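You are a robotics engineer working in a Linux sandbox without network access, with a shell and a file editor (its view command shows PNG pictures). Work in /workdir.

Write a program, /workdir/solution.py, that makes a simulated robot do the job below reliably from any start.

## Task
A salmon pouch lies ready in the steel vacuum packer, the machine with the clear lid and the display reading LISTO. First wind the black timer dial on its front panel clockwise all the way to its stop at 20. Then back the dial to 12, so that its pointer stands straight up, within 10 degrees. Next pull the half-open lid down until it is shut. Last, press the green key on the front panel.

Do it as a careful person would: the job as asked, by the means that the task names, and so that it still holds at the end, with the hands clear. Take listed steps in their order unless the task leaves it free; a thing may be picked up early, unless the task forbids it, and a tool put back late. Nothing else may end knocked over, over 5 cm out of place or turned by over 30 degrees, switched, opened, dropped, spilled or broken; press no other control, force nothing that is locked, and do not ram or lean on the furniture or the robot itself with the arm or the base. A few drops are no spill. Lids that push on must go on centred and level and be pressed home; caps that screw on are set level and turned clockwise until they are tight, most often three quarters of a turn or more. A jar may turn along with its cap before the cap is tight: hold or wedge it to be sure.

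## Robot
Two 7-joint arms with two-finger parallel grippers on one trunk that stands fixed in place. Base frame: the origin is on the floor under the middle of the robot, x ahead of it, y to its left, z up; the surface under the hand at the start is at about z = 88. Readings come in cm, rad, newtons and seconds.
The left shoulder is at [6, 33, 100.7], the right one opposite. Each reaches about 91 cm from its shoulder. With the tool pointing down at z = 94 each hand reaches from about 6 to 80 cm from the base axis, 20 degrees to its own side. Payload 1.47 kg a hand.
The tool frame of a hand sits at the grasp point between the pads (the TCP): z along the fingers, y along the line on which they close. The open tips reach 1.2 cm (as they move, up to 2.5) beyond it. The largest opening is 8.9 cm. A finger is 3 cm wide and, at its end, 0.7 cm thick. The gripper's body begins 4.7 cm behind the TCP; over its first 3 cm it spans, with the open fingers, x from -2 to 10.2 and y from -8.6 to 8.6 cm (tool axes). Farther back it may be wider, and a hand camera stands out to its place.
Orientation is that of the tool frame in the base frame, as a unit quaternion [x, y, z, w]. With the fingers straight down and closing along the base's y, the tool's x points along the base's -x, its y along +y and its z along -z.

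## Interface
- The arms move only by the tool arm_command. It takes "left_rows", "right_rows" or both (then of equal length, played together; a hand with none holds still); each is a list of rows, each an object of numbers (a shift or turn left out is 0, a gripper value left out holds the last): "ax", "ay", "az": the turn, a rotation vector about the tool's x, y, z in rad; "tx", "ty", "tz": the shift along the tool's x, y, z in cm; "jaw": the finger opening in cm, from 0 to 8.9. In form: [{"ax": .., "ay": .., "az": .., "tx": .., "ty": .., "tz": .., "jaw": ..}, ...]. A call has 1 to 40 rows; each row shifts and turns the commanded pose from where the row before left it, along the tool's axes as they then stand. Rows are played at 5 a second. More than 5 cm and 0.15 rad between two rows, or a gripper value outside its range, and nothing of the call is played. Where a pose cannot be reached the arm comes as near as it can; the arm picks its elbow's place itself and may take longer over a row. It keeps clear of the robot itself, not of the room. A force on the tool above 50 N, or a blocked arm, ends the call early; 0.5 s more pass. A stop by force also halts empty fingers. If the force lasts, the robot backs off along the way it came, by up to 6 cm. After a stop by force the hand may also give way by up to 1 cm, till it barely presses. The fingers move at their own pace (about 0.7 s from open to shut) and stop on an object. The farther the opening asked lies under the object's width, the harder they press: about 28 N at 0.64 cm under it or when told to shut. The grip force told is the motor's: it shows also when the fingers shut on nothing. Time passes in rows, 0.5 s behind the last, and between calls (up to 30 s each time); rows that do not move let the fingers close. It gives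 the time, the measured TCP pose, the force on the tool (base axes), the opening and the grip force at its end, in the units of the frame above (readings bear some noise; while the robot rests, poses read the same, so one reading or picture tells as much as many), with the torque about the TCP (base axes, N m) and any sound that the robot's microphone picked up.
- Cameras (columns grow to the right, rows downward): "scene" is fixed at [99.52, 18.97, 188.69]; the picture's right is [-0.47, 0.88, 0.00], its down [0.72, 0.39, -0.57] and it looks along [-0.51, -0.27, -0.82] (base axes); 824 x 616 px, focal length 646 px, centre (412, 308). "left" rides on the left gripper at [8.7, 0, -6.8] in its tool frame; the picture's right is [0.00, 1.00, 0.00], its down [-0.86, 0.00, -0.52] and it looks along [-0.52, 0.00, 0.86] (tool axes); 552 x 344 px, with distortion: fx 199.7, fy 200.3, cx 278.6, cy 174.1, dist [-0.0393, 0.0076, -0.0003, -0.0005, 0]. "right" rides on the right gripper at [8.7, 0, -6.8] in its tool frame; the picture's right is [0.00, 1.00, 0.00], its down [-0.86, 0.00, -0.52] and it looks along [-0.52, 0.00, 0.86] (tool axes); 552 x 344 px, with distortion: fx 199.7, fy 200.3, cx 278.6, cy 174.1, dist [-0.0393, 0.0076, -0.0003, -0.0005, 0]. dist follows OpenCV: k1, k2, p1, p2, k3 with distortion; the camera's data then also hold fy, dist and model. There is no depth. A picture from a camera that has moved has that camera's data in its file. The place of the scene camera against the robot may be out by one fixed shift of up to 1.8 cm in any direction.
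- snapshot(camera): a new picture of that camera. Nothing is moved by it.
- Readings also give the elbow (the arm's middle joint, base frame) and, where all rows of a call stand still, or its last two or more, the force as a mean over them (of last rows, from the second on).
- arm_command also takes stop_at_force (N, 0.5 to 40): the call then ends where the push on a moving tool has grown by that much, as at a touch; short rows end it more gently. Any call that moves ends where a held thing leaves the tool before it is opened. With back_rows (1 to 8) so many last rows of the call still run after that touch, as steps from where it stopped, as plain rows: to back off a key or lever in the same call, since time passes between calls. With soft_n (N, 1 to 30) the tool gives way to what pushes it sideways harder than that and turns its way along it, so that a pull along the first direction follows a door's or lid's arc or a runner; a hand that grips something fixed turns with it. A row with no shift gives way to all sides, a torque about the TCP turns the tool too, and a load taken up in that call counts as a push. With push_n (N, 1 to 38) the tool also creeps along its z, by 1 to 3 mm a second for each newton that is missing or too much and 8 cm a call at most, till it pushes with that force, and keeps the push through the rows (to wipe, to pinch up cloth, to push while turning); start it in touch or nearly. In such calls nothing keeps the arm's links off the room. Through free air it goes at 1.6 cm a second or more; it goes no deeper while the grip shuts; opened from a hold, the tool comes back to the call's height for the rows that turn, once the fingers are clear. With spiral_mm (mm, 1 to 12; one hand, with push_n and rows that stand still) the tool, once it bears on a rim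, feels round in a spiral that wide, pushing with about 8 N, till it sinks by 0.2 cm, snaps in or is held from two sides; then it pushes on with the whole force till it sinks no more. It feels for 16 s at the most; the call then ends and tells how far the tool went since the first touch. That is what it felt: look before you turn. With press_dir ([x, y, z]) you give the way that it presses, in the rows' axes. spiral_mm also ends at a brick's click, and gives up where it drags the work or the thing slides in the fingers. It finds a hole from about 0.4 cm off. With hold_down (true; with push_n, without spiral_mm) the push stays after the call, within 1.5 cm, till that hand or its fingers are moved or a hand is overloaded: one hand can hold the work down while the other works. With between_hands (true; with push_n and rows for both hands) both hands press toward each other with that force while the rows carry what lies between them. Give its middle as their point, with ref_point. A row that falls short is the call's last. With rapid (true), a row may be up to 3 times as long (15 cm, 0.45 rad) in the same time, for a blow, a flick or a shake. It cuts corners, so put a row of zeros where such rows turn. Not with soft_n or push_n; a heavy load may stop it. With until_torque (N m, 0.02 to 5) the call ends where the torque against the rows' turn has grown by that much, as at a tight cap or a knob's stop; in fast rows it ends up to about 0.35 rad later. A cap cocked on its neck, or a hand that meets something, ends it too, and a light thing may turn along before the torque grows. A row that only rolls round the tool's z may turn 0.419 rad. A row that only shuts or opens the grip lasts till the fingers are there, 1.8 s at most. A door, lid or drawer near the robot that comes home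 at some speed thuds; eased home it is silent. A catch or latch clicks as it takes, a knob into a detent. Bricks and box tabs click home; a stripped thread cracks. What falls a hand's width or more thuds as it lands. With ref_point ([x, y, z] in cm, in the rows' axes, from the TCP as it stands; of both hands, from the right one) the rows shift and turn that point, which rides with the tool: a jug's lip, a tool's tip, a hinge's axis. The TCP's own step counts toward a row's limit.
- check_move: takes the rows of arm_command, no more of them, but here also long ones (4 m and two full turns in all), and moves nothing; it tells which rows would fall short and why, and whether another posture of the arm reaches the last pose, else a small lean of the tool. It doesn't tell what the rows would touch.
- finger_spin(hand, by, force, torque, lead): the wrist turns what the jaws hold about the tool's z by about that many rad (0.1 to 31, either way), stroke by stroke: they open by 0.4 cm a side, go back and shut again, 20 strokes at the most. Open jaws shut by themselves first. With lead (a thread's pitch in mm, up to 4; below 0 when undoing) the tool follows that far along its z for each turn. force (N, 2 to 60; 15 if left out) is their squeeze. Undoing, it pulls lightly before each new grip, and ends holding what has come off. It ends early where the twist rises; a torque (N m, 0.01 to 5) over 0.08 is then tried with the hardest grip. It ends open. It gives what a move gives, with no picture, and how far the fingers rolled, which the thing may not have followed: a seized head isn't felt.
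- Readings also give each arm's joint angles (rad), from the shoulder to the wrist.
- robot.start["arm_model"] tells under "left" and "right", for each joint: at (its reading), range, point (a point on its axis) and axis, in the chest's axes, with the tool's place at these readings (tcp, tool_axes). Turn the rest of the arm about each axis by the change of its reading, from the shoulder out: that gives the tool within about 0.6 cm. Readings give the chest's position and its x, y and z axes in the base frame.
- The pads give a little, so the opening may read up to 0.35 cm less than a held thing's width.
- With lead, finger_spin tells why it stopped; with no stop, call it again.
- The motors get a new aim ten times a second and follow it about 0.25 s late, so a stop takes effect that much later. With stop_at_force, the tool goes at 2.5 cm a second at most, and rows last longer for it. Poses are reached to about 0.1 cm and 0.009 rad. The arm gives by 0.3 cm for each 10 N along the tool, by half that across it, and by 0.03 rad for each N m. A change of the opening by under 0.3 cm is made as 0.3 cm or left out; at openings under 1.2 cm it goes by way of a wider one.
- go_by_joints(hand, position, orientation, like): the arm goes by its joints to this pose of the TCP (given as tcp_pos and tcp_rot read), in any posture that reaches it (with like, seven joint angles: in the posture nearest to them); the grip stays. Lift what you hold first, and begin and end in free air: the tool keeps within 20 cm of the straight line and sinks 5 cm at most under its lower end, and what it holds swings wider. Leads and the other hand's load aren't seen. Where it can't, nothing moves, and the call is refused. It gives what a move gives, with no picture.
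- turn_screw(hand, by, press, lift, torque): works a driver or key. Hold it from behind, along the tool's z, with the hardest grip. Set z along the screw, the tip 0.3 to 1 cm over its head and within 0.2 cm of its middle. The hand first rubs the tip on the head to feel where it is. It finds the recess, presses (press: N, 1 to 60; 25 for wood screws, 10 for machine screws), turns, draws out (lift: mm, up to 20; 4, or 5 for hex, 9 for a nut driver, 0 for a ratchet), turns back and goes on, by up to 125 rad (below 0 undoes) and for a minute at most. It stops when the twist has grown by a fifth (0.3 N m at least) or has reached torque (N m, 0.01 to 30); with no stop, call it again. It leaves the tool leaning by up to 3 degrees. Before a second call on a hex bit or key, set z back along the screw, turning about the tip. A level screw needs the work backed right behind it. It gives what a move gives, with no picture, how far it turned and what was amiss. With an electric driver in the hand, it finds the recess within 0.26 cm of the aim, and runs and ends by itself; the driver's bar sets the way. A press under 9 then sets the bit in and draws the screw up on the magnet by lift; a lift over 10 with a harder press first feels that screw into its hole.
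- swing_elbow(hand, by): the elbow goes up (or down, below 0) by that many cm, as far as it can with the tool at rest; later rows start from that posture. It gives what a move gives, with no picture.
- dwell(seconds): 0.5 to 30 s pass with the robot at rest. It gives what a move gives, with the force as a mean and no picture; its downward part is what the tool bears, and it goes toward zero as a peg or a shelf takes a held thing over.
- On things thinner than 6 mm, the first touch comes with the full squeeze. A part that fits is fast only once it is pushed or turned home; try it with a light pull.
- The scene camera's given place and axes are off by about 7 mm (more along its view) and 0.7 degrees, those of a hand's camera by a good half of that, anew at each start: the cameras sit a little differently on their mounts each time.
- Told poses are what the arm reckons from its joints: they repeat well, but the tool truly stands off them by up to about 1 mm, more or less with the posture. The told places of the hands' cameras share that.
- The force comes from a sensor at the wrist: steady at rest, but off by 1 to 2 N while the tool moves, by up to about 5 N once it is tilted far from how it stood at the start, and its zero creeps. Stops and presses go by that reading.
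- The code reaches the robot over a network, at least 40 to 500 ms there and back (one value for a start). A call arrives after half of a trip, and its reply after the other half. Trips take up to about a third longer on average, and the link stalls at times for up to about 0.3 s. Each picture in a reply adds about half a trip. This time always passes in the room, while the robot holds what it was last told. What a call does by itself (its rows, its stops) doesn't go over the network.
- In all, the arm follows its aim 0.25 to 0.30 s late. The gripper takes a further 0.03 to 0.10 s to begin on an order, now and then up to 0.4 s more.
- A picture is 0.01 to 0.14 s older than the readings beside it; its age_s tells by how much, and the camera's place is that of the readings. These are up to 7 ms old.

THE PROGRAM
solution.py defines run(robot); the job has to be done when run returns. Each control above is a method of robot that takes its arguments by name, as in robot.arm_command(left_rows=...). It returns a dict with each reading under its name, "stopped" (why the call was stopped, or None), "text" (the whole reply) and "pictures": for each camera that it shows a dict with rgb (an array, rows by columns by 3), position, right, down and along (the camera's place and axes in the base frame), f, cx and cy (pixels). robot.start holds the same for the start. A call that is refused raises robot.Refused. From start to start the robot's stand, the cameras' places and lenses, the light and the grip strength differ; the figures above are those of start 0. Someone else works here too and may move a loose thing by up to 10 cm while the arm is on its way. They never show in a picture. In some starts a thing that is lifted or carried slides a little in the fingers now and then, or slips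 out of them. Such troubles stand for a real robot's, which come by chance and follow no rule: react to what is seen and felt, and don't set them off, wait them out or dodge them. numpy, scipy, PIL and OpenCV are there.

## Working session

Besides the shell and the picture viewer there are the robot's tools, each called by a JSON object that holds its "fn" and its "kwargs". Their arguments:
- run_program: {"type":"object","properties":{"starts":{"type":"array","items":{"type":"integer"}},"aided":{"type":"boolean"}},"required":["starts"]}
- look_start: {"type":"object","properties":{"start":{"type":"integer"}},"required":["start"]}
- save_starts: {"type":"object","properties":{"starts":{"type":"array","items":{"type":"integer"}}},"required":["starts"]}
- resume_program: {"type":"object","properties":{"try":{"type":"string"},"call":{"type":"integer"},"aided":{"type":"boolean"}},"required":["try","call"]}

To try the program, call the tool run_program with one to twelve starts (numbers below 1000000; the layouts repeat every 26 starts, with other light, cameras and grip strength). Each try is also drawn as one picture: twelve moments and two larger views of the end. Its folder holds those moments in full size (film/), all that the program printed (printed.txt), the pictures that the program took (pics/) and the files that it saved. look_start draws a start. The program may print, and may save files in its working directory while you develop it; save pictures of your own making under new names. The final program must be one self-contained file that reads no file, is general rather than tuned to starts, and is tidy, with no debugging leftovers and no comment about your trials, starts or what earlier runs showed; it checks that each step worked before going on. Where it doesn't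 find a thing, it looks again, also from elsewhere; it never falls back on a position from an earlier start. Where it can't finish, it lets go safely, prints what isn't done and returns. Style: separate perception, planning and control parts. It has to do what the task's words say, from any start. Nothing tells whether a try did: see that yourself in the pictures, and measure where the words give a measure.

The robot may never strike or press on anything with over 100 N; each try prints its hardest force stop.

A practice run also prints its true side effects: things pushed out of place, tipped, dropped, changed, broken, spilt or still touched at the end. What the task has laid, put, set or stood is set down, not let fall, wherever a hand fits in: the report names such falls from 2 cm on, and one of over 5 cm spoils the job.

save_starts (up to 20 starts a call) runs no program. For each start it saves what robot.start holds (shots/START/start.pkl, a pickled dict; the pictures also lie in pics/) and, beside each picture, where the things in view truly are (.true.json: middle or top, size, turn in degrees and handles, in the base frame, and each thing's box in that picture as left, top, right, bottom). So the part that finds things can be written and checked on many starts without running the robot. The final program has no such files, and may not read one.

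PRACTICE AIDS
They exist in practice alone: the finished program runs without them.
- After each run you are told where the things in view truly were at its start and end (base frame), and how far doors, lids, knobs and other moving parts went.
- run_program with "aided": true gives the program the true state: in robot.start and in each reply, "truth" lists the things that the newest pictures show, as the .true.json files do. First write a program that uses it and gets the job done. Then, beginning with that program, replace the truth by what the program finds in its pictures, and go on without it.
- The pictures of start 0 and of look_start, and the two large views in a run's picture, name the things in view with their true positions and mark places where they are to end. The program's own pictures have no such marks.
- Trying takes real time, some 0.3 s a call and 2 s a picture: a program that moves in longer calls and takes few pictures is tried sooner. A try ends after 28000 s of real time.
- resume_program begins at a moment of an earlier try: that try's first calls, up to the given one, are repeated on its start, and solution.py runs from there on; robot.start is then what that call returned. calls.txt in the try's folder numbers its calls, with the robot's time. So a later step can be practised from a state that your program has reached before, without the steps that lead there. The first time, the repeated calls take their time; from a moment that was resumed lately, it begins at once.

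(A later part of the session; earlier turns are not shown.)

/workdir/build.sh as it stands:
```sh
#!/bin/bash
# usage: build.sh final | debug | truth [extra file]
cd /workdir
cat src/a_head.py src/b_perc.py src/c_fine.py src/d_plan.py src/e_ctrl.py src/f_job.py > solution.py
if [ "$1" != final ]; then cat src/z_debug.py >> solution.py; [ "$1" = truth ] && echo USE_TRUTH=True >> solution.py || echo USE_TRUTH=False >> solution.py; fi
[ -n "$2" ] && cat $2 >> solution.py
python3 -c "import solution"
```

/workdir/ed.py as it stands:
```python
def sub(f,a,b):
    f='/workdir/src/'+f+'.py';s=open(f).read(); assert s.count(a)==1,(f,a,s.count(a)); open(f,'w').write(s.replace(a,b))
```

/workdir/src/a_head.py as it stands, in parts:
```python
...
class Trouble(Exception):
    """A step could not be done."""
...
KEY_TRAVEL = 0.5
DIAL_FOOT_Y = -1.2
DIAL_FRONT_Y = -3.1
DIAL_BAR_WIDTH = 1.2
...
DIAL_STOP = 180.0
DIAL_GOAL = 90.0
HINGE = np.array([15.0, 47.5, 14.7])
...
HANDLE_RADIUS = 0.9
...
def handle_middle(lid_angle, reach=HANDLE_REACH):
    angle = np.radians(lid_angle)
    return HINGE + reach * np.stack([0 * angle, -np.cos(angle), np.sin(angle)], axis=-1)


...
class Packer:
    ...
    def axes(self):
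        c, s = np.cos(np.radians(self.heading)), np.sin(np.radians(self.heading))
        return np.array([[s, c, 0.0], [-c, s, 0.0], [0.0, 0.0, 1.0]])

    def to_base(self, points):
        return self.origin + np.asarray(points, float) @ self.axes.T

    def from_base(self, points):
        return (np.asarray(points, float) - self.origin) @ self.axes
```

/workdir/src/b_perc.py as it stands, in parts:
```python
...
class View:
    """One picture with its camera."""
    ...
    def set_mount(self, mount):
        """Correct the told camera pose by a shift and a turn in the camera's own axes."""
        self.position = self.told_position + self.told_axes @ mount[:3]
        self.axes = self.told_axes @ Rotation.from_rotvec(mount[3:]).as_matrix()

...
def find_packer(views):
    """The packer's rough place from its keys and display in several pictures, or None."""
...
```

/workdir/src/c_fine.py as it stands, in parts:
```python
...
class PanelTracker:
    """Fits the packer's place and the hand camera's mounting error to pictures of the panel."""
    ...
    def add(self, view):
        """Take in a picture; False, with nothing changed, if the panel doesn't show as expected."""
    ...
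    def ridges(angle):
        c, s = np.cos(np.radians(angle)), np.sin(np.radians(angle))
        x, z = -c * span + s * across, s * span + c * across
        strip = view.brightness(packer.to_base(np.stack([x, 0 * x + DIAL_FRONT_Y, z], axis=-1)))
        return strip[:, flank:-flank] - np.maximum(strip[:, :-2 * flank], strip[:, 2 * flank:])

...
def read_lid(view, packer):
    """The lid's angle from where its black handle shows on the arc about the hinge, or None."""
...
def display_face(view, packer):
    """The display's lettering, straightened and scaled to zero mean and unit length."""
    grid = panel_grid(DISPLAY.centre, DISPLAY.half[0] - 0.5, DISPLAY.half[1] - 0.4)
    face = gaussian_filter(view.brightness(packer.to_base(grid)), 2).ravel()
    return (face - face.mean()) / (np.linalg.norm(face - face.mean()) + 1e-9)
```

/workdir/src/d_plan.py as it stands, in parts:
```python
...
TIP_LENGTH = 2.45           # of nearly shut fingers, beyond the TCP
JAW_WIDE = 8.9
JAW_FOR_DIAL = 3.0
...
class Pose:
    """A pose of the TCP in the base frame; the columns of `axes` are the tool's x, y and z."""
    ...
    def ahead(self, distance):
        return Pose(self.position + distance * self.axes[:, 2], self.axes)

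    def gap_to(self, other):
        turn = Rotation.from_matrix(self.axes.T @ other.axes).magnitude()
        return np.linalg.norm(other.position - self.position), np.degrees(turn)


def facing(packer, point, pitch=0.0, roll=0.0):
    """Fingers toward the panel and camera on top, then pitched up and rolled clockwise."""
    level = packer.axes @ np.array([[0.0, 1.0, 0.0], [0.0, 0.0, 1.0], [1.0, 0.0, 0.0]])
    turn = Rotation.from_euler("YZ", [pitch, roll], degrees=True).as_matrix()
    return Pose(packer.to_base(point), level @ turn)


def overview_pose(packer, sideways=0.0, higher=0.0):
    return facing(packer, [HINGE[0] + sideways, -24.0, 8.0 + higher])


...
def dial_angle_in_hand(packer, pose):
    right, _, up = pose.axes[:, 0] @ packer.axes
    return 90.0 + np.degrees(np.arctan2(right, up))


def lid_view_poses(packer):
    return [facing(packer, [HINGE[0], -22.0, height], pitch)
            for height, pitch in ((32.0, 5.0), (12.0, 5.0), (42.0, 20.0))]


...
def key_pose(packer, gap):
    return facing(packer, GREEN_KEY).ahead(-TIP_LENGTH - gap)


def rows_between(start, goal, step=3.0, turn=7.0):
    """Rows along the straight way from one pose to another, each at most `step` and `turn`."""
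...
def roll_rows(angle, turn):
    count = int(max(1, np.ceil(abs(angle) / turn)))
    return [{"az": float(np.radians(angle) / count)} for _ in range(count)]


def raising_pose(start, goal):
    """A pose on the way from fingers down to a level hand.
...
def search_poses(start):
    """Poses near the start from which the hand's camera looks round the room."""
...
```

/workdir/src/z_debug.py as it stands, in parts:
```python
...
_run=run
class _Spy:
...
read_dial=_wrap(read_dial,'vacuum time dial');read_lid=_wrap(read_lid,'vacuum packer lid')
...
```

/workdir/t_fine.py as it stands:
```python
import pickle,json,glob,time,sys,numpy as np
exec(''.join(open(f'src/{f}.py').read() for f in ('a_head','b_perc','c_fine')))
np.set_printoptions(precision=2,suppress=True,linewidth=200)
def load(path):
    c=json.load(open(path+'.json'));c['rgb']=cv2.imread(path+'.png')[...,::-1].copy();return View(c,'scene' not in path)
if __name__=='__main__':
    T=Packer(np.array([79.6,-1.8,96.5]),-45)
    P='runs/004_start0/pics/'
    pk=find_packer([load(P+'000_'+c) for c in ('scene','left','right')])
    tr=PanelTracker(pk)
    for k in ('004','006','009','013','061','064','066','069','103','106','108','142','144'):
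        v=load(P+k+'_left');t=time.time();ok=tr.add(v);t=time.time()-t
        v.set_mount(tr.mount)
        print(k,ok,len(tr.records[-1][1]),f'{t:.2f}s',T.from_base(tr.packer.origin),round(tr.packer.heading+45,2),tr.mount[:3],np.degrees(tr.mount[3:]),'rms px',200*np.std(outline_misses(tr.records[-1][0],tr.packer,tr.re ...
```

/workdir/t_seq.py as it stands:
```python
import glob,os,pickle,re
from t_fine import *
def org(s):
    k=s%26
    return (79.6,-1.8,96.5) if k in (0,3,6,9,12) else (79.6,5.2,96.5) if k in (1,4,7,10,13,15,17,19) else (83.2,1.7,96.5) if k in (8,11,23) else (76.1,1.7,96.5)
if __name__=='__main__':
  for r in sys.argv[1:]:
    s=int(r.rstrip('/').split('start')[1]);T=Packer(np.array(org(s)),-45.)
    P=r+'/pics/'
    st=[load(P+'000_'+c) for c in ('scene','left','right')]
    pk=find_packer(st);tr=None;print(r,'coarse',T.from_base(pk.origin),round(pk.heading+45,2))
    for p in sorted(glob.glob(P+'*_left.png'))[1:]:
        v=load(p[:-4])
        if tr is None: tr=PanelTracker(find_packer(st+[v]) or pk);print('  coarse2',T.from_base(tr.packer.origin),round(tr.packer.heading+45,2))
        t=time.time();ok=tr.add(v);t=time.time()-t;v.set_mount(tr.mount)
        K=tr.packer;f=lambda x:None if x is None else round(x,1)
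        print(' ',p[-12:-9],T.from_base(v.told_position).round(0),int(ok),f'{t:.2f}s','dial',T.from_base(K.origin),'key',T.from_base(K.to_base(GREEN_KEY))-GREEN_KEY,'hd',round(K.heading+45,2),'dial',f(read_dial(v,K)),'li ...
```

View /workdir/pics/m0.png

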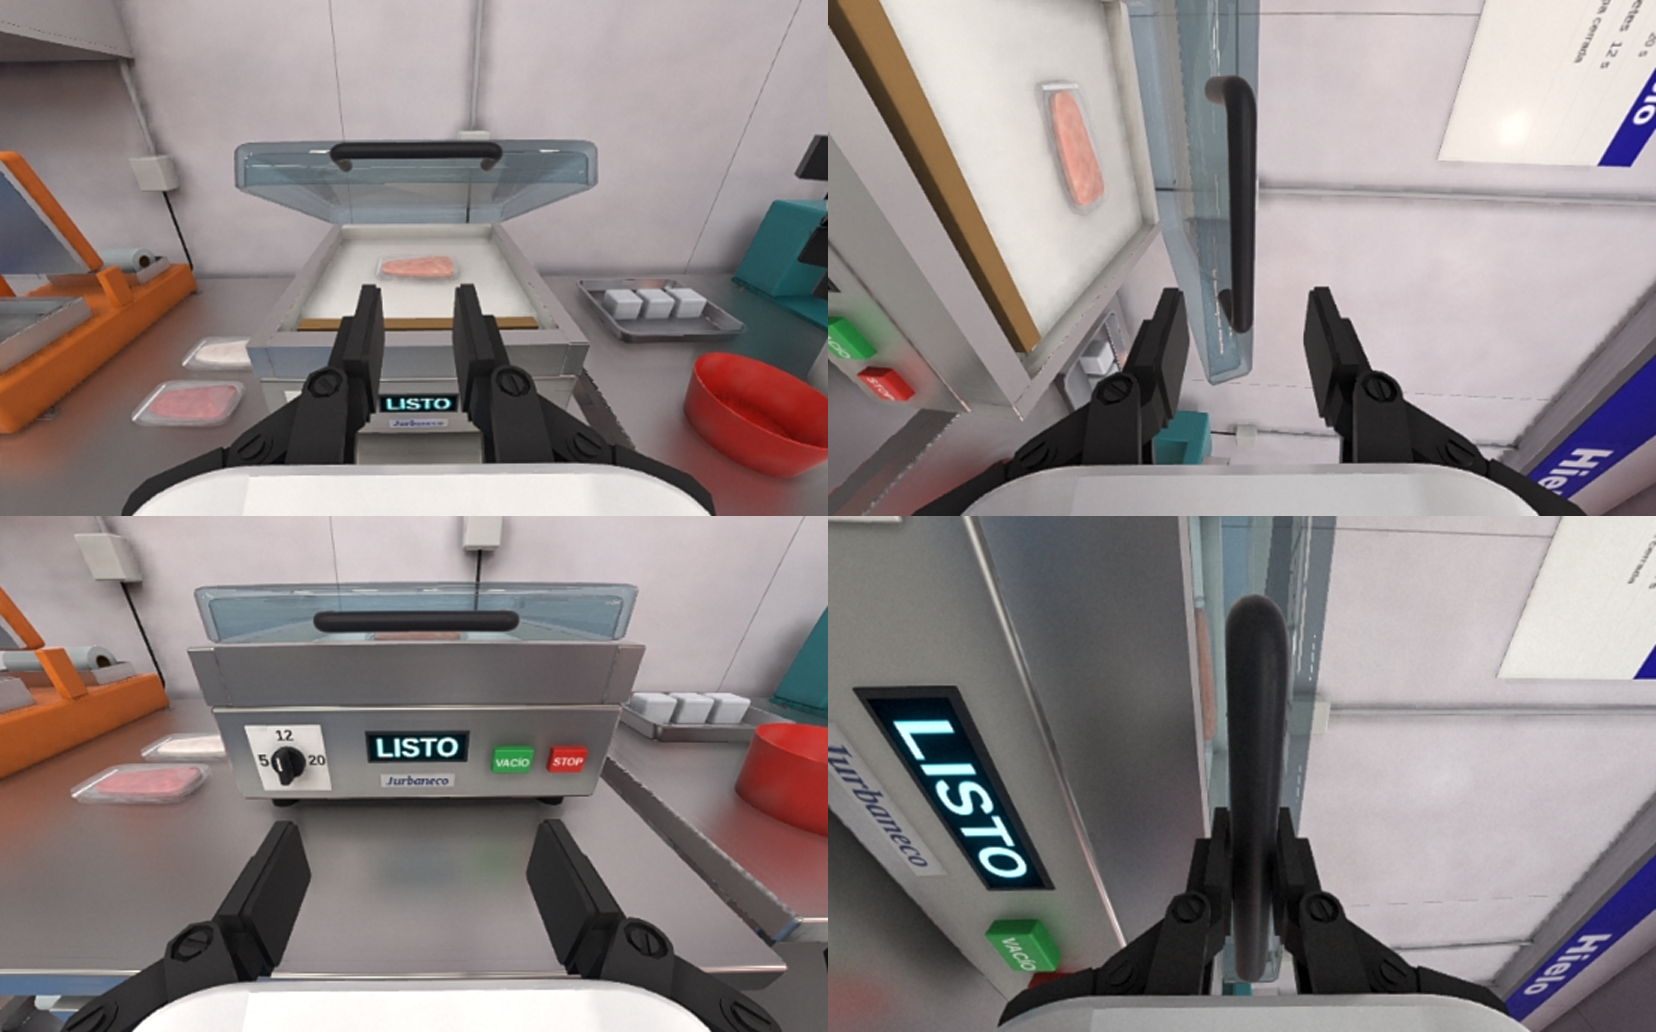

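```bash
cd /workdir && cp -r src src_old && python3 - <<'EOF'
from ed import sub
sub('a_head','''    """A step could not be done."""
''','''    """A step could not be done."""


class OutOfReach(Trouble):
    """The arm could not get to a pose from its present posture."""
''')
sub('a_head','DIAL_FRONT_Y = -3.1','DIAL_FRONT_Y = -2.65')
sub('a_head','POINTER_SPAN = (0.2, 1.3)','POINTER_SPAN = (0.4, 1.45)')
sub('a_head','LID_WIDEST = 60.0','LID_WIDEST = 60.0\nLID_HALF_OPEN = 30.0')

sub('c_fine','''    """Fits the packer's place and the hand camera's mounting error to pictures of the panel."""
''','''    """Fits the packer's place and the hand camera's mounting error to pictures and touches."""
''')
sub('c_fine','''        self.records = []
''','''        self.records = []
        self.touches = []
''')
sub('c_fine','''    def fit(self, records):
        edge_spread = 0.0015
''','''    def add_touch(self, point, depth):
        """Take in a point of the base frame that was felt to lie at this y of the packer."""
        self.touches.append((point, depth))
        self.packer, self.mount = self.fit(self.records)

    def fit(self, records):
        edge_spread, touch_spread = 0.0015, 0.07
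''')
sub('c_fine','''            parts = [mount, wobbles.ravel()]
''','''            felt = [(packer.from_base(point)[1] - depth) / touch_spread for point, depth in self.touches]
            parts = [mount, wobbles.ravel(), felt]
''')
sub('c_fine','''        weights = np.maximum(ridges(angle), 1e-6) ** 2
        sideways = weights @ across[flank:-flank] / weights.sum(axis=1)
        angle += np.degrees(np.arctan(np.polyfit(span[:, 0], sideways, 1)[0]))
''','''        ridge = np.maximum(ridges(angle), 1e-3)
        sideways = ridge ** 2 @ across[flank:-flank] / (ridge ** 2).sum(axis=1)
        angle += np.degrees(np.arctan(np.polyfit(span[:, 0], sideways, 1, w=ridge.max(axis=1))[0]))
''')

sub('d_plan','''JAW_FOR_DIAL = 3.0
JAW_FOR_HANDLE = 5.0
HANDLE_GRIP_PITCH = 20.0    # the hand points up against the lid's plane, which lengthens its reach
LEVEL_HAND_POSTURE = [2.4, -1.0, -1.9, 2.5, -0.35, -1.0, -0.75]     # elbow out, wrist free to roll
''','''JAW_FOR_DIAL = 2.7
JAW_FOR_HANDLE = 4.4
HANDLE_LEAD = 0.6           # the held handle lies this far beyond the TCP
HANDLE_PITCH = 14.0         # a hand that points up keeps its wrist bent, away from the straight posture
STEEPEST_TO_LID = 40.0      # against the lid's plane; any steeper and a finger meets the lid's edge
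''')
sub('d_plan','''def lid_view_poses(packer):
    return [facing(packer, [HINGE[0], -22.0, height], pitch)
            for height, pitch in ((32.0, 5.0), (12.0, 5.0), (42.0, 20.0))]


def handle_pose(packer, lid_angle):
    return facing(packer, handle_middle(lid_angle), HANDLE_GRIP_PITCH - lid_angle, -90.0).ahead(-0.6)


def lid_angle_in_hand(packer, pose):
    _, inward, up = packer.from_base(pose.ahead(0.6).position) - HINGE
''','''def lid_view_pose(packer, lid_angle):
    """Well in front of the handle and a little under it, so that it shows above the fingers."""
    pitch = 0.4 * lid_angle
    return facing(packer, [HINGE[0], -24.0, handle_middle(lid_angle)[2] - 6.7 - 0.2 * pitch], pitch)


def handle_pose(packer, lid_angle):
    pitch = min(HANDLE_PITCH, STEEPEST_TO_LID - lid_angle)
    return facing(packer, handle_middle(lid_angle), pitch, -90.0).ahead(-HANDLE_LEAD)


def lid_angle_in_hand(packer, pose):
    _, inward, up = packer.from_base(pose.ahead(HANDLE_LEAD).position) - HINGE
''')
EOF
cat > src/e_ctrl.py <<'EOF'
# ---------------------------------------------------------------------------------------------
# Control
# ---------------------------------------------------------------------------------------------

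ARM_GIVE = np.array([0.015, 0.015, 0.03])       # cm per N, along the tool's axes
MOST_ROWS = 40


def take_view(robot, camera):
    return View(robot.snapshot(camera=camera)["pictures"][camera], on_hand=camera != "scene")


class Hand:
    """The left hand: its moves and its senses."""

    def __init__(self, robot):
        self.robot = robot
        self.reading = robot.start
        self.home = self.pose
        self.home_posture = [float(angle) for angle in self.reading["left_joint angles"]]
        self.force_zero = np.zeros(3)

    @property
    def pose(self):
        return Pose(np.array(self.reading["left_tcp_pos"], float),
                    Rotation.from_quat(self.reading["left_tcp_rot"]).as_matrix())

    @property
    def tips(self):
        return self.pose.ahead(TIP_LENGTH).position

    @property
    def width(self):
        return self.reading["left_grip_width"]

    @property
    def force(self):
        return np.array(self.reading["left_force"], float) - self.force_zero

    @property
    def stopped(self):
        return bool(self.reading.get("stopped"))

    @property
    def clicked(self):
        return "click" in str(self.reading.get("heard"))

    def zero_force(self):
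        self.force_zero = np.array(self.reading["left_force"], float)

    def play(self, rows, **options):
        for first in range(0, len(rows), MOST_ROWS):
            self.reading = self.robot.arm_command(left_rows=rows[first:first + MOST_ROWS], **options)
            if self.stopped:
                break

    def set_jaw(self, opening):
        self.play([{"jaw": opening}])

    def try_move(self, goal, jaw=None, within=2.0):
        """Go straight through free air toward a pose; True if the hand got there."""
        def arrived():
            distance, angle = self.pose.gap_to(goal)
            return distance <= within and angle <= 2.0 and (jaw is None or abs(self.width - jaw) < 0.3)

        for _ in range(3):
            if arrived():
                break
            rows = rows_between(self.pose, goal)
            if jaw is not None:
                rows[0]["jaw"] = jaw
            self.play(rows)
            if self.stopped:
                raise Trouble(f"the arm was stopped on its way ({self.reading['stopped']})")
        return arrived()

    def move(self, goal, jaw=None, within=2.0):
        if self.pose.axes[2, 2] < -0.9:
            self.try_move(raising_pose(self.pose, goal))
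        if not self.try_move(goal, jaw, within):
            raise OutOfReach("a pose is out of the arm's reach")

    def withdraw(self, distance):
        """Draw straight back; most of the way is enough."""
        start = self.pose
        self.try_move(start.ahead(-distance), within=1.0)
        if start.gap_to(self.pose)[0] < 0.6 * distance:
            raise OutOfReach("the arm can't draw back")

    def go_home(self):
        """Return by the joints to the first pose and posture, which undoes a twisted arm."""
        self.reading = self.robot.go_by_joints(
            hand="left", position=self.home.position.tolist(), like=self.home_posture,
            orientation=Rotation.from_matrix(self.home.axes).as_quat().tolist())

    def creep(self, goal, force, step):
        """Go slowly toward a pose; True if something was met on the way."""
        self.play(rows_between(self.pose, goal, step), stop_at_force=force)
        return self.stopped

    def yielding(self, rows, axes=(1.0, 1.0, 1.0)):
        """The rows with a shift added that takes off the force now felt along the given tool axes."""
        shift = np.clip(0.7 * ARM_GIVE * axes * (self.force @ self.pose.axes), -0.5, 0.5)
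        first = dict(rows[0])
        for name, amount in zip(("tx", "ty", "tz"), shift):
            first[name] = first.get(name, 0.0) + float(amount)
        return [first] + rows[1:]

    def grip(self):
        """Shut the jaws and centre them on what they hold."""
        self.set_jaw(0.0)
        for _ in range(3):
            if np.linalg.norm(self.force) > 4.0:
                self.play(self.yielding([{}, {"tz": 0.0}]))

    def check_hold(self, thickness, what):
        if not -0.5 < self.width - thickness < 0.35:
            raise Trouble(f"{what} is not between the fingers")


EOF
cat > src/f_job.py <<'EOF'
# ---------------------------------------------------------------------------------------------
# The job
# ---------------------------------------------------------------------------------------------

ATTEMPTS = 3
DIAL_VIEW_Y = -10.0
DIAL_TOLERANCE = 5.0
SHUT_ANGLE = 0.6
SAME_DISPLAY = 0.75         # two pictures of the same lettering are at least this much alike


class Job:
    """Each step checks its own result, raises Trouble if that is wrong, and may then be tried anew."""

    def __init__(self, robot):
        self.robot = robot
        self.hand = Hand(robot)
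        self.tracker = None
        self.jaw_to_let_go = None       # set while the fingers are round the dial or the handle
        self.lid_angle = LID_HALF_OPEN  # where to look for the handle first
        self.idle_display = None

    @property
    def packer(self):
        return self.tracker.packer

    def look(self):
        """A new picture from the hand, which also refines the packer's place."""
        view = take_view(self.robot, "left")
        self.tracker.add(view)
        view.set_mount(self.tracker.mount)
        return view

    def let_go(self):
        if self.jaw_to_let_go is not None:
            self.hand.set_jaw(self.jaw_to_let_go)
            self.hand.withdraw(8.0)
            self.jaw_to_let_go = None

    def stand_back(self, untwist):
        """Let go and get clear of the packer, ready for another attempt."""
        self.let_go()
        if self.tracker is None:
            return
        self.hand.try_move(clear_pose(self.packer, self.hand.pose))
        if untwist:
            self.hand.go_home()
        self.hand.move(overview_pose(self.packer), JAW_WIDE)

    # Finding the packer

    def search(self):
        """The packer's rough place and the pictures that gave it; looks round if need be."""
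        views = [take_view(self.robot, camera) for camera in ("scene", "left", "right")]
        packer = find_packer(views)
        for pose in search_poses(self.hand.home):
            if packer is not None:
                break
            self.hand.move(pose)
            views = [take_view(self.robot, "scene"), *views[1:], take_view(self.robot, "left")]
            packer = find_packer(views)
        if packer is None:
            raise Trouble("its panel is nowhere to be seen")
        return packer, views

    def survey(self):
        packer, views = self.search()
        for sideways, higher in ((0.0, 0.0), (-6.0, -2.0), (4.0, 4.0)):
            self.hand.move(overview_pose(packer, sideways, higher))
            views.append(take_view(self.robot, "left"))
            packer = find_packer(views) or packer
            tracker = PanelTracker(packer)
            if tracker.add(views[-1]):
                self.tracker = tracker
                break
        else:
            raise Trouble("the dial and the display can't be made out")
        # Pictures at different rolls tell the camera's mounting error from the dial's place.
        self.hand.move(dial_pose(self.packer, 170.0, DIAL_VIEW_Y), JAW_FOR_DIAL)
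        self.look()
        return f"its dial is at {self.packer.origin.round(1)}"

    # The dial

    def look_at_dial(self, expected):
        for angle, tips_y in ((expected, DIAL_VIEW_Y), (90.0, DIAL_VIEW_Y + 2), (45.0, DIAL_VIEW_Y - 2)):
            self.hand.move(dial_pose(self.packer, angle, tips_y), JAW_FOR_DIAL, within=0.5)
            found = read_dial(self.look(), self.packer)
            if found is not None:
                return float(np.clip(found, 0.0, DIAL_STOP))
        raise Trouble("the dial's pointer can't be made out")

    def dial_in_hand(self):
        return dial_angle_in_hand(self.packer, self.hand.pose)

    def grip_dial(self):
        """Slide the fingers along the dial's bar till they touch its foot, ease off and shut them."""
        angle = self.look_at_dial(self.look_at_dial(90.0))
        self.hand.move(dial_pose(self.packer, angle, DIAL_FRONT_Y - 1.3), within=0.25)
        self.hand.zero_force()
        self.jaw_to_let_go = JAW_FOR_DIAL
        if not self.hand.creep(dial_pose(self.packer, angle, DIAL_FOOT_Y + 1.5), force=5.0, step=0.15):
            raise Trouble("the fingers didn't meet the dial")
        foot = self.hand.tips
        self.hand.play([{"tz": -0.3}])
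        self.hand.grip()
        self.hand.check_hold(DIAL_BAR_WIDTH, "the dial")
        self.tracker.add_touch(foot, DIAL_FOOT_Y)

    def turn_dial(self, goal):
        """Roll the held dial to an angle, in short runs between which the hand centres itself."""
        for _ in range(10):
            rest = goal - self.dial_in_hand()
            if abs(rest) < 1.0:
                return
            self.hand.play(self.hand.yielding(roll_rows(np.clip(rest, -32.0, 32.0), 6.5)), until_torque=0.8)
            self.hand.check_hold(DIAL_BAR_WIDTH, "the dial")
        raise (Trouble if self.hand.stopped else OutOfReach)("the dial doesn't turn far enough")

    def wind_dial(self):
        """Turn the dial nearly to its stop, then on slowly till it resists twice at the same angle."""
        self.grip_dial()
        self.turn_dial(DIAL_STOP - 6.0)
        stalled_at = -np.inf
        for torque in (0.3, 0.45, 0.6, 0.75):
            self.hand.play(roll_rows(DIAL_STOP + 8.0 - self.dial_in_hand(), 0.7), until_torque=torque)
            self.hand.check_hold(DIAL_BAR_WIDTH, "the dial")
            angle = self.dial_in_hand()
            if not self.hand.stopped:
                break
            if DIAL_STOP - 3.0 < angle < stalled_at + 1.0:
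                return f"the stop was felt at {angle:.0f} degrees"
            stalled_at = angle
        raise Trouble("its stop wasn't felt")

    def set_dial(self):
        if self.jaw_to_let_go is None:
            self.grip_dial()
        self.turn_dial(DIAL_GOAL)
        self.let_go()
        lean = self.look_at_dial(DIAL_GOAL) - DIAL_GOAL
        if abs(lean) > DIAL_TOLERANCE:
            raise Trouble(f"the pointer leans by {lean:.0f} degrees")
        return f"the pointer is {abs(lean):.1f} degrees off upright"

    # The lid

    def look_at_lid(self):
        for expected in (self.lid_angle, 0.0, 20.0, 40.0):
            self.hand.move(lid_view_pose(self.packer, expected))
            found = read_lid(self.look(), self.packer)
            if found is not None:
                self.lid_angle = max(found, 0.0)
                return
        raise Trouble("its handle can't be made out")

    def grip_handle(self):
        self.hand.move(handle_pose(self.packer, self.lid_angle).ahead(-9.0), JAW_FOR_HANDLE, within=0.5)
        closer = read_lid(self.look(), self.packer)
        goal = handle_pose(self.packer, self.lid_angle if closer is None else closer)
        self.hand.move(goal.ahead(-4.5), within=0.4)
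        self.hand.zero_force()
        self.jaw_to_let_go = JAW_FOR_HANDLE
        if self.hand.creep(goal, force=5.0, step=0.5):
            raise Trouble("the fingers met something short of the handle")
        self.hand.grip()
        self.hand.check_hold(2 * HANDLE_RADIUS, "the handle")

    def pull_lid(self):
        """Lead the held handle down its arc, then ease the lid onto its seat."""
        self.lid_angle = lid_angle_in_hand(self.packer, self.hand.pose)
        while self.lid_angle > 1.5:
            lower = max(self.lid_angle - 6.0, 1.5)
            start, goal = (handle_pose(self.packer, angle) for angle in (self.lid_angle, lower))
            self.hand.play(self.hand.yielding(rows_between(start, goal, step=1.0), axes=(1.0, 0.0, 0.7)))
            if self.hand.stopped:
                raise Trouble("it is blocked")
            if self.hand.pose.gap_to(goal)[0] > 2.0:
                raise OutOfReach("the arm can't follow it")
            self.hand.check_hold(2 * HANDLE_RADIUS, "the handle")
            self.lid_angle = lower
        for _ in range(3):
            down = Pose(self.hand.pose.position - [0.0, 0.0, 3.2], self.hand.pose.axes)
            met = self.hand.creep(down, force=8.0, step=0.12)
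            if met and lid_angle_in_hand(self.packer, self.hand.pose) < 0.3:
                break
        self.lid_angle = 0.0

    def shut_lid(self):
        self.look_at_lid()
        if self.lid_angle > SHUT_ANGLE:
            self.grip_handle()
            self.pull_lid()
            self.let_go()
            self.look_at_lid()
        if self.lid_angle > SHUT_ANGLE:
            raise Trouble(f"it is still open by {self.lid_angle:.1f} degrees")
        return f"it stands at {self.lid_angle:.1f} degrees"

    # The key

    def display_has_changed(self):
        """Compare the display with what it showed before the key was first touched."""
        self.hand.move(overview_pose(self.packer), JAW_WIDE)
        face = display_face(self.look(), self.packer)
        if self.idle_display is None:
            self.idle_display = face
        return face @ self.idle_display < SAME_DISPLAY

    def push_key(self):
        """Push with shut fingers, harder only if the key hasn't clicked, and on to its bottom."""
        self.hand.move(key_pose(self.packer, 7.0), jaw=0.0)
        self.look()
        self.hand.move(key_pose(self.packer, 1.2), within=0.4)
        for force in (8.0, 16.0, 28.0):
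            depth = KEY_TRAVEL + 0.7 + ARM_GIVE[2] * force
            self.hand.creep(key_pose(self.packer, -depth), force, step=0.12)
            clicked = self.hand.clicked
            self.hand.play([{"tz": 0.25}])
            if clicked or self.hand.clicked:
                break
        self.hand.withdraw(5.0)

    def press_key(self):
        if not self.display_has_changed():
            self.push_key()
            if not self.display_has_changed():
                raise Trouble("the display still reads as before")
        return "the display has changed"


def carry_out(job, name, step):
    """Try a step a few times, standing back after each failure; True once it has worked."""
    for _ in range(ATTEMPTS):
        try:
            print(f"Done: {name} ({step()})")
            return True
        except (Trouble, job.robot.Refused) as trouble:
            print(f"Could not {name}: {trouble}")
            twisted = isinstance(trouble, OutOfReach)
        try:
            job.stand_back(untwist=twisted)
        except (Trouble, job.robot.Refused) as trouble:
            print(f"Could not stand back: {trouble}")
            break
    return False


def run(robot):
    job = Job(robot)
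    steps = [("find the packer", job.survey),
             ("wind the dial to its stop", job.wind_dial),
             ("back the dial to 12", job.set_dial),
             ("shut the lid", job.shut_lid),
             ("press the green key", job.press_key)]
    for index, (name, step) in enumerate(steps):
        if not carry_out(job, name, step):
            print("Not done: " + "; ".join(name for name, _ in steps[index:]))
            return
EOF
python3 - <<'EOF'
from ed import sub
sub('d_plan','''def dial_pose(''','''def clear_pose(packer, pose):
    """The same pose, drawn far enough from the panel for the hand to turn freely."""
    x, y, z = packer.from_base(pose.position)
    return Pose(packer.to_base([x, min(y, -28.0), max(z, 8.0)]), pose.axes)


def dial_pose(''')
sub('z_debug','''PanelTracker.add=_a
''','''PanelTracker.add=_a
_t=PanelTracker.add_touch
def _tt(self,p,d):
    pk=_SPY[0].pk;print('   touch est',self.packer.from_base(p),'true',pk.from_base(p) if pk else None)
    _t(self,p,d);print('   after',pk.from_base(self.packer.origin) if pk else self.packer.origin,round(self.packer.heading+45,2),self.mount[:3])
PanelTracker.add_touch=_tt
''')
sub('z_debug',"if fr.function not in('run','play'))","if fr.function not in('run','play','try_move','carry_out'))")
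sub('z_debug','''def run(robot):
    _SPY[:]=[_Spy(robot)];_run(_SPY[0])''','''_print=print
_LOG=[]
def print(*a):
    s=' '.join(map(str,a));_LOG.append(s)
    if s.startswith(('Done','Could','Not','REF')): _print(s)
def run(robot):
    _SPY[:]=[_Spy(robot)]
    try: _run(_SPY[0])
    finally: open('log.txt','w').write('\\n'.join(_LOG)+'\\n')''')
EOF
./build.sh debug && python3 t_seq.py runs/005_start8 runs/006_start1 runs/006_start3 runs/007_start* | grep -E "dial [-0-9]|runs" | sed -E 's/ 1 0\.[0-9]+s dial.*hd [-0-9.]+//' | awk '{printf "%s | ", $0} /runs/{print ""}' | sed 's/lid None//g; s/  */ /g'
```

```text
runs/005_start8 coarse [ 0.2 0.91 -0.8 ] 0.56 | 
 002 [ 16. -29. 16.] dial -0.7 | 005 [ -0. -20. 9.] dial 0.3 | 007 [ 9. -19. 2.] dial -0.3 | 010 [ -0. -19. 9.] dial 0.0 | 012 [ 0. -20. 9.] dial 0.6 | 015 [ -9. -20. -0.] dial 0.1 | 041 [ -0. -20. 9.] dial 89.8 | 064 [ 15. -30. 17.] dial 90.7 lid 0.1 | 066 [ 15. -31. 17.] dial 90.6 lid 0.0 | 075 [ 15. -31. 17.] dial 90.1 lid 0.0 | runs/006_start1 coarse [-0.51 -0.72 -0.97] 1.84 | 
 003 [ 15. -31. 16.] dial 37.8 | 005 [ 8. -19. 1.] dial 1.0 | 008 [ -0. -19. 9.] dial 1.0 | 010 [ -9. -19. -0.] dial -0.1 | 032 [ 0. -19. 9.] dial 90.0 | 053 [ 15. -30. 17.] dial 91.2 lid -0.0 | 056 [ 15. -30. 17.] dial 89.8 lid 0.0 | 065 [ 15. -30. 17.] dial 90.9 lid -0.0 | runs/006_start3 coarse [ 0.54 -1.38 0.33] 1.19 | 
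 002 [ 16. -32. 17.] dial -0.1 | 005 [ 9. -20. 2.] dial 0.2 | 007 [ -0. -20. 9.] dial 0.1 | 010 [ -9. -20. 0.] dial 0.0 | 031 [ -0. -20. 9.] dial 90.4 | 052 [ 15. -31. 17.] dial 90.4 lid 0.0 | 054 [ 15. -31. 17.] dial 90.6 lid 0.0 | 063 [ 15. -31. 17.] dial 91.5 lid 0.0 | runs/007_start11 coarse [ 0.16 -0.1 -0. ] 1.03 | 
 006 [ 9. -20. 2.] dial -0.4 | 009 [ -0. -20. 9.] dial 1.5 | 011 [ -9. -20. -0.] dial -0.1 | 034 [ 0. -19. 9.] dial 90.2 | 055 [ 15. -31. 17.] dial 91.1 lid 0.0 | 057 [ 15. -31. 17.] dial 89.1 lid 0.0 | 066 [ 15. -31. 17.] dial 89.7 lid -0.0 | runs/007_start2 coarse [ 0.52 -0.25 -0.39] 1.01 | 
 004 [ 16. -31. 16.] dial 1.3 | 006 [ 9. -20. 2.] dial -0.2 | 009 [ 0. -20. 9.] dial 0.3 | 011 [ -9. -20. -0.] dial 0.8 | 033 [ -0. -20. 9.] dial 90.6 | 053 [ 15. -31. 17.] dial 90.6 lid 0.0 | 056 [ 15. -31. 17.] dial 91.6 lid 0.1 | 064 [ 15. -31. 17.] dial 90.9 lid 0.0 | runs/007_start4 coarse [ 0.13 0. -0.29] 0.39 | 
 004 [ 15. -31. 17.] dial 0.3 | 006 [ 9. -20. 1.] dial -0.4 | 009 [ -0. -20. 9.] dial -0.4 | 011 [ -9. -20. -0.] dial -0.5 | 033 [ -0. -20. 9.] dial 90.3 | 054 [ 15. -31. 17.] dial 90.9 lid 0.0 | 057 [ 15. -31. 17.] dial 90.3 lid 0.0 | 066 [ 15. -31. 17.] dial 91.2 lid 0.0 | runs/007_start6 coarse [ 0.34 0.9 -0.18] 0.57 | 
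 006 [ 9. -20. 2.] dial -0.7 | 009 [ -0. -20. 9.] dial -1.5 | 011 [ -9. -20. 0.] dial 0.1 | 032 [ -0. -20. 9.] dial 89.6 | 
```

{"fn": "run_program", "kwargs": {"starts": [6,1,2,8], "aided": true}}

```text
start 6: the program ran to its end; ended at 98 s after 59 calls; force stops 0; side effects: none; picture: runs/008_start6/film.png
truly, at the start (base frame, cm): vacuum time dial middle [78.7, -0.9, 96.5], turned to 0.0 degrees (shut 0.0, open 180.0); vacuum packer lid middle [87.7, -31.2, 123.0], turned to 25.0 degrees (shut 0.0, open 60.0); vacuum start key middle [61.0, -19.9, 96.5], slid to -0.0 (shut 0.0, open 0.5); vacuum stop key middle [56.4, -24.5, 96.5], slid to -0.0 (shut 0.0, open 0.5); ice bowl middle [30.8, -52.0, 92.5], turned 45.0 degrees
truly, at the end (base frame, cm): vacuum time dial middle [78.7, -0.9, 96.5], turned to 90.0 degrees (shut 0.0, open 180.0); vacuum packer lid middle [85.6, -29.0, 113.0], turned to -0.0 degrees (shut 0.0, open 60.0); vacuum start key middle [61.0, -19.9, 96.5], slid to -0.0 (shut 0.0, open 0.5); vacuum stop key middle [56.4, -24.5, 96.5], slid to -0.0 (shut 0.0, open 0.5); packing counter first drawer middle [70.5, 0.2, 75.3], slid to 0.0 (shut 0.0, open 34.0); ice bowl middle [30.8, -52.0, 92.5], turned 45.0 degrees
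truly, parts that move: vacuum time dial turns from 0 (shut) to 180 (open) degrees: 0 at the start, 0 to 180 on the way, 90 at the end; vacuum packer lid turns from 0 (shut) to 60 (open) degrees: 25 at the start, -0 to 25 on the way, -0 at the end; vacuum start key slides from 0 (shut) to 5 (open) mm: -0 at the start, -0 to 5 on the way, -0 at the end; vacuum stop key slides from 0 (shut) to 5 (open) mm: -0 at the start, -0 to -0 on the way, -0 at the end; packing counter first drawer slides from 0 (shut) to 340 (open) mm: 0 at the start, 0 to 0 on the way, 0 at the end
Done: find the packer (its dial is at [79.4 -1.8 96.5])
Done: wind the dial to its stop (the stop was felt at 180 degrees)
Done: back the dial to 12 (the pointer is 0.0 degrees off upright)
Done: shut the lid (it stands at 0.1 degrees)
Done: press the green key (the display has changed)

start 1: the program ran to its end; ended at 93 s after 57 calls; force stops 0; side effects: none; picture: runs/008_start1/film.png
truly, at the start (base frame, cm): vacuum time dial middle [78.7, 6.2, 96.5], turned to 0.0 degrees (shut 0.0, open 180.0); vacuum packer lid middle [87.7, -24.1, 123.0], turned to 25.0 degrees (shut 0.0, open 60.0); vacuum start key middle [61.0, -12.9, 96.5], slid to -0.0 (shut 0.0, open 0.5); ice bowl middle [30.8, -45.0, 92.5], turned 45.0 degrees; vacuum stop key middle [56.4, -17.5, 96.5], slid to -0.0 (shut 0.0, open 0.5)
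truly, at the end (base frame, cm): vacuum time dial middle [78.7, 6.2, 96.5], turned to 90.2 degrees (shut 0.0, open 180.0); vacuum packer lid middle [85.6, -22.0, 113.0], turned to -0.0 degrees (shut 0.0, open 60.0); vacuum start key middle [61.0, -12.9, 96.5], slid to -0.0 (shut 0.0, open 0.5); vacuum stop key middle [56.4, -17.5, 96.5], slid to -0.0 (shut 0.0, open 0.5); ice bowl middle [30.8, -45.0, 92.5], turned 45.0 degrees; packing counter first drawer middle [70.5, 7.3, 75.3], slid to 0.0 (shut 0.0, open 34.0)
truly, parts that move: vacuum time dial turns from 0 (shut) to 180 (open) degrees: 0 at the start, 0 to 180 on the way, 90.2 at the end; vacuum packer lid turns from 0 (shut) to 60 (open) degrees: 25 at the start, 0 to 25 on the way, -0 at the end; vacuum start key slides from 0 (shut) to 5 (open) mm: -0 at the start, -0 to 5 on the way, -0 at the end; vacuum stop key slides from 0 (shut) to 5 (open) mm: -0 at the start, -0 to -0 on the way, -0 at the end; packing counter first drawer slides from 0 (shut) to 340 (open) mm: 0 at the start, 0 to 0 on the way, 0 at the end
Done: find the packer (its dial is at [79.8  5.  96.5])
Done: wind the dial to its stop (the stop was felt at 180 degrees)
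Done: back the dial to 12 (the pointer is 0.2 degrees off upright)
Done: shut the lid (it stands at 0.0 degrees)
Done: press the green key (the display has changed)

start 2: the program ran to its end; ended at 86 s after 56 calls; force stops 0; side effects: none; picture: runs/008_start2/film.png
truly, at the start (base frame, cm): vacuum time dial middle [75.1, 2.6, 96.5], turned to 0.0 degrees (shut 0.0, open 180.0); vacuum packer lid middle [84.2, -27.6, 123.0], turned to 25.0 degrees (shut 0.0, open 60.0); vacuum start key middle [57.4, -16.4, 96.5], slid to -0.0 (shut 0.0, open 0.5); vacuum stop key middle [52.8, -21.0, 96.5], slid to -0.0 (shut 0.0, open 0.5); ice bowl middle [27.3, -48.5, 92.5], turned 45.0 degrees
truly, at the end (base frame, cm): vacuum time dial middle [75.1, 2.6, 96.5], turned to 89.7 degrees (shut 0.0, open 180.0); vacuum packer lid middle [82.1, -25.5, 113.0], turned to -0.0 degrees (shut 0.0, open 60.0); vacuum start key middle [57.4, -16.4, 96.5], slid to -0.0 (shut 0.0, open 0.5); vacuum stop key middle [52.8, -21.0, 96.5], slid to -0.0 (shut 0.0, open 0.5); packing counter first drawer middle [67.0, 3.7, 75.3], slid to 0.0 (shut 0.0, open 34.0); ice bowl middle [27.3, -48.5, 92.5], turned 45.0 degrees
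truly, parts that move: vacuum time dial turns from 0 (shut) to 180 (open) degrees: 0 at the start, 0 to 180 on the way, 89.7 at the end; vacuum packer lid turns from 0 (shut) to 60 (open) degrees: 25 at the start, -0 to 25 on the way, -0 at the end; vacuum start key slides from 0 (shut) to 5 (open) mm: -0 at the start, -0 to 5 on the way, -0 at the end; vacuum stop key slides from 0 (shut) to 5 (open) mm: -0 at the start, -0 to -0 on the way, -0 at the end; packing counter first drawer slides from 0 (shut) to 340 (open) mm: 0 at the start, 0 to 0 on the way, 0 at the end
Done: find the packer (its dial is at [76.7  1.3 96.5])
Done: wind the dial to its stop (the stop was felt at 180 degrees)
Done: back the dial to 12 (the pointer is 0.2 degrees off upright)
Done: shut the lid (it stands at 0.1 degrees)
Done: press the green key (the display has changed)

start 8: the program ran to its end; ended at 100 s after 56 calls; force stops 0; side effects: none; picture: runs/008_start8/film.png
truly, at the start (base frame, cm): vacuum time dial middle [82.2, 2.6, 96.5], turned to 0.0 degrees (shut 0.0, open 180.0); vacuum packer lid middle [91.3, -27.6, 123.0], turned to 25.0 degrees (shut 0.0, open 60.0); vacuum start key middle [64.5, -16.4, 96.5], slid to -0.0 (shut 0.0, open 0.5); ice bowl middle [34.4, -48.5, 92.5], turned 45.0 degrees; vacuum stop key middle [59.9, -21.0, 96.5], slid to -0.0 (shut 0.0, open 0.5)
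truly, at the end (base frame, cm): vacuum time dial middle [82.2, 2.6, 96.5], turned to 89.9 degrees (shut 0.0, open 180.0); vacuum packer lid middle [89.1, -25.5, 113.0], turned to -0.0 degrees (shut 0.0, open 60.0); vacuum start key middle [64.5, -16.4, 96.5], slid to -0.0 (shut 0.0, open 0.5); vacuum stop key middle [59.9, -21.0, 96.5], slid to -0.0 (shut 0.0, open 0.5); packing counter first drawer middle [74.0, 3.7, 75.3], slid to 0.0 (shut 0.0, open 34.0); ice bowl middle [34.4, -48.5, 92.5], turned 45.0 degrees
truly, parts that move: vacuum time dial turns from 0 (shut) to 180 (open) degrees: 0 at the start, 0 to 180 on the way, 89.9 at the end; vacuum packer lid turns from 0 (shut) to 60 (open) degrees: 25 at the start, 0 to 25 on the way, -0 at the end; vacuum start key slides from 0 (shut) to 5 (open) mm: -0 at the start, -0 to 5 on the way, -0 at the end; vacuum stop key slides from 0 (shut) to 5 (open) mm: -0 at the start, -0 to -0 on the way, -0 at the end; packing counter first drawer slides from 0 (shut) to 340 (open) mm: 0 at the start, 0 to 0 on the way, 0 at the end
Done: find the packer (its dial is at [83.4  1.5 96.5])
Done: wind the dial to its stop (the stop was felt at 180 degrees)
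Done: back the dial to 12 (the pointer is 0.5 degrees off upright)
Done: shut the lid (it stands at 0.1 degrees)
Done: press the green key (the display has changed)
```

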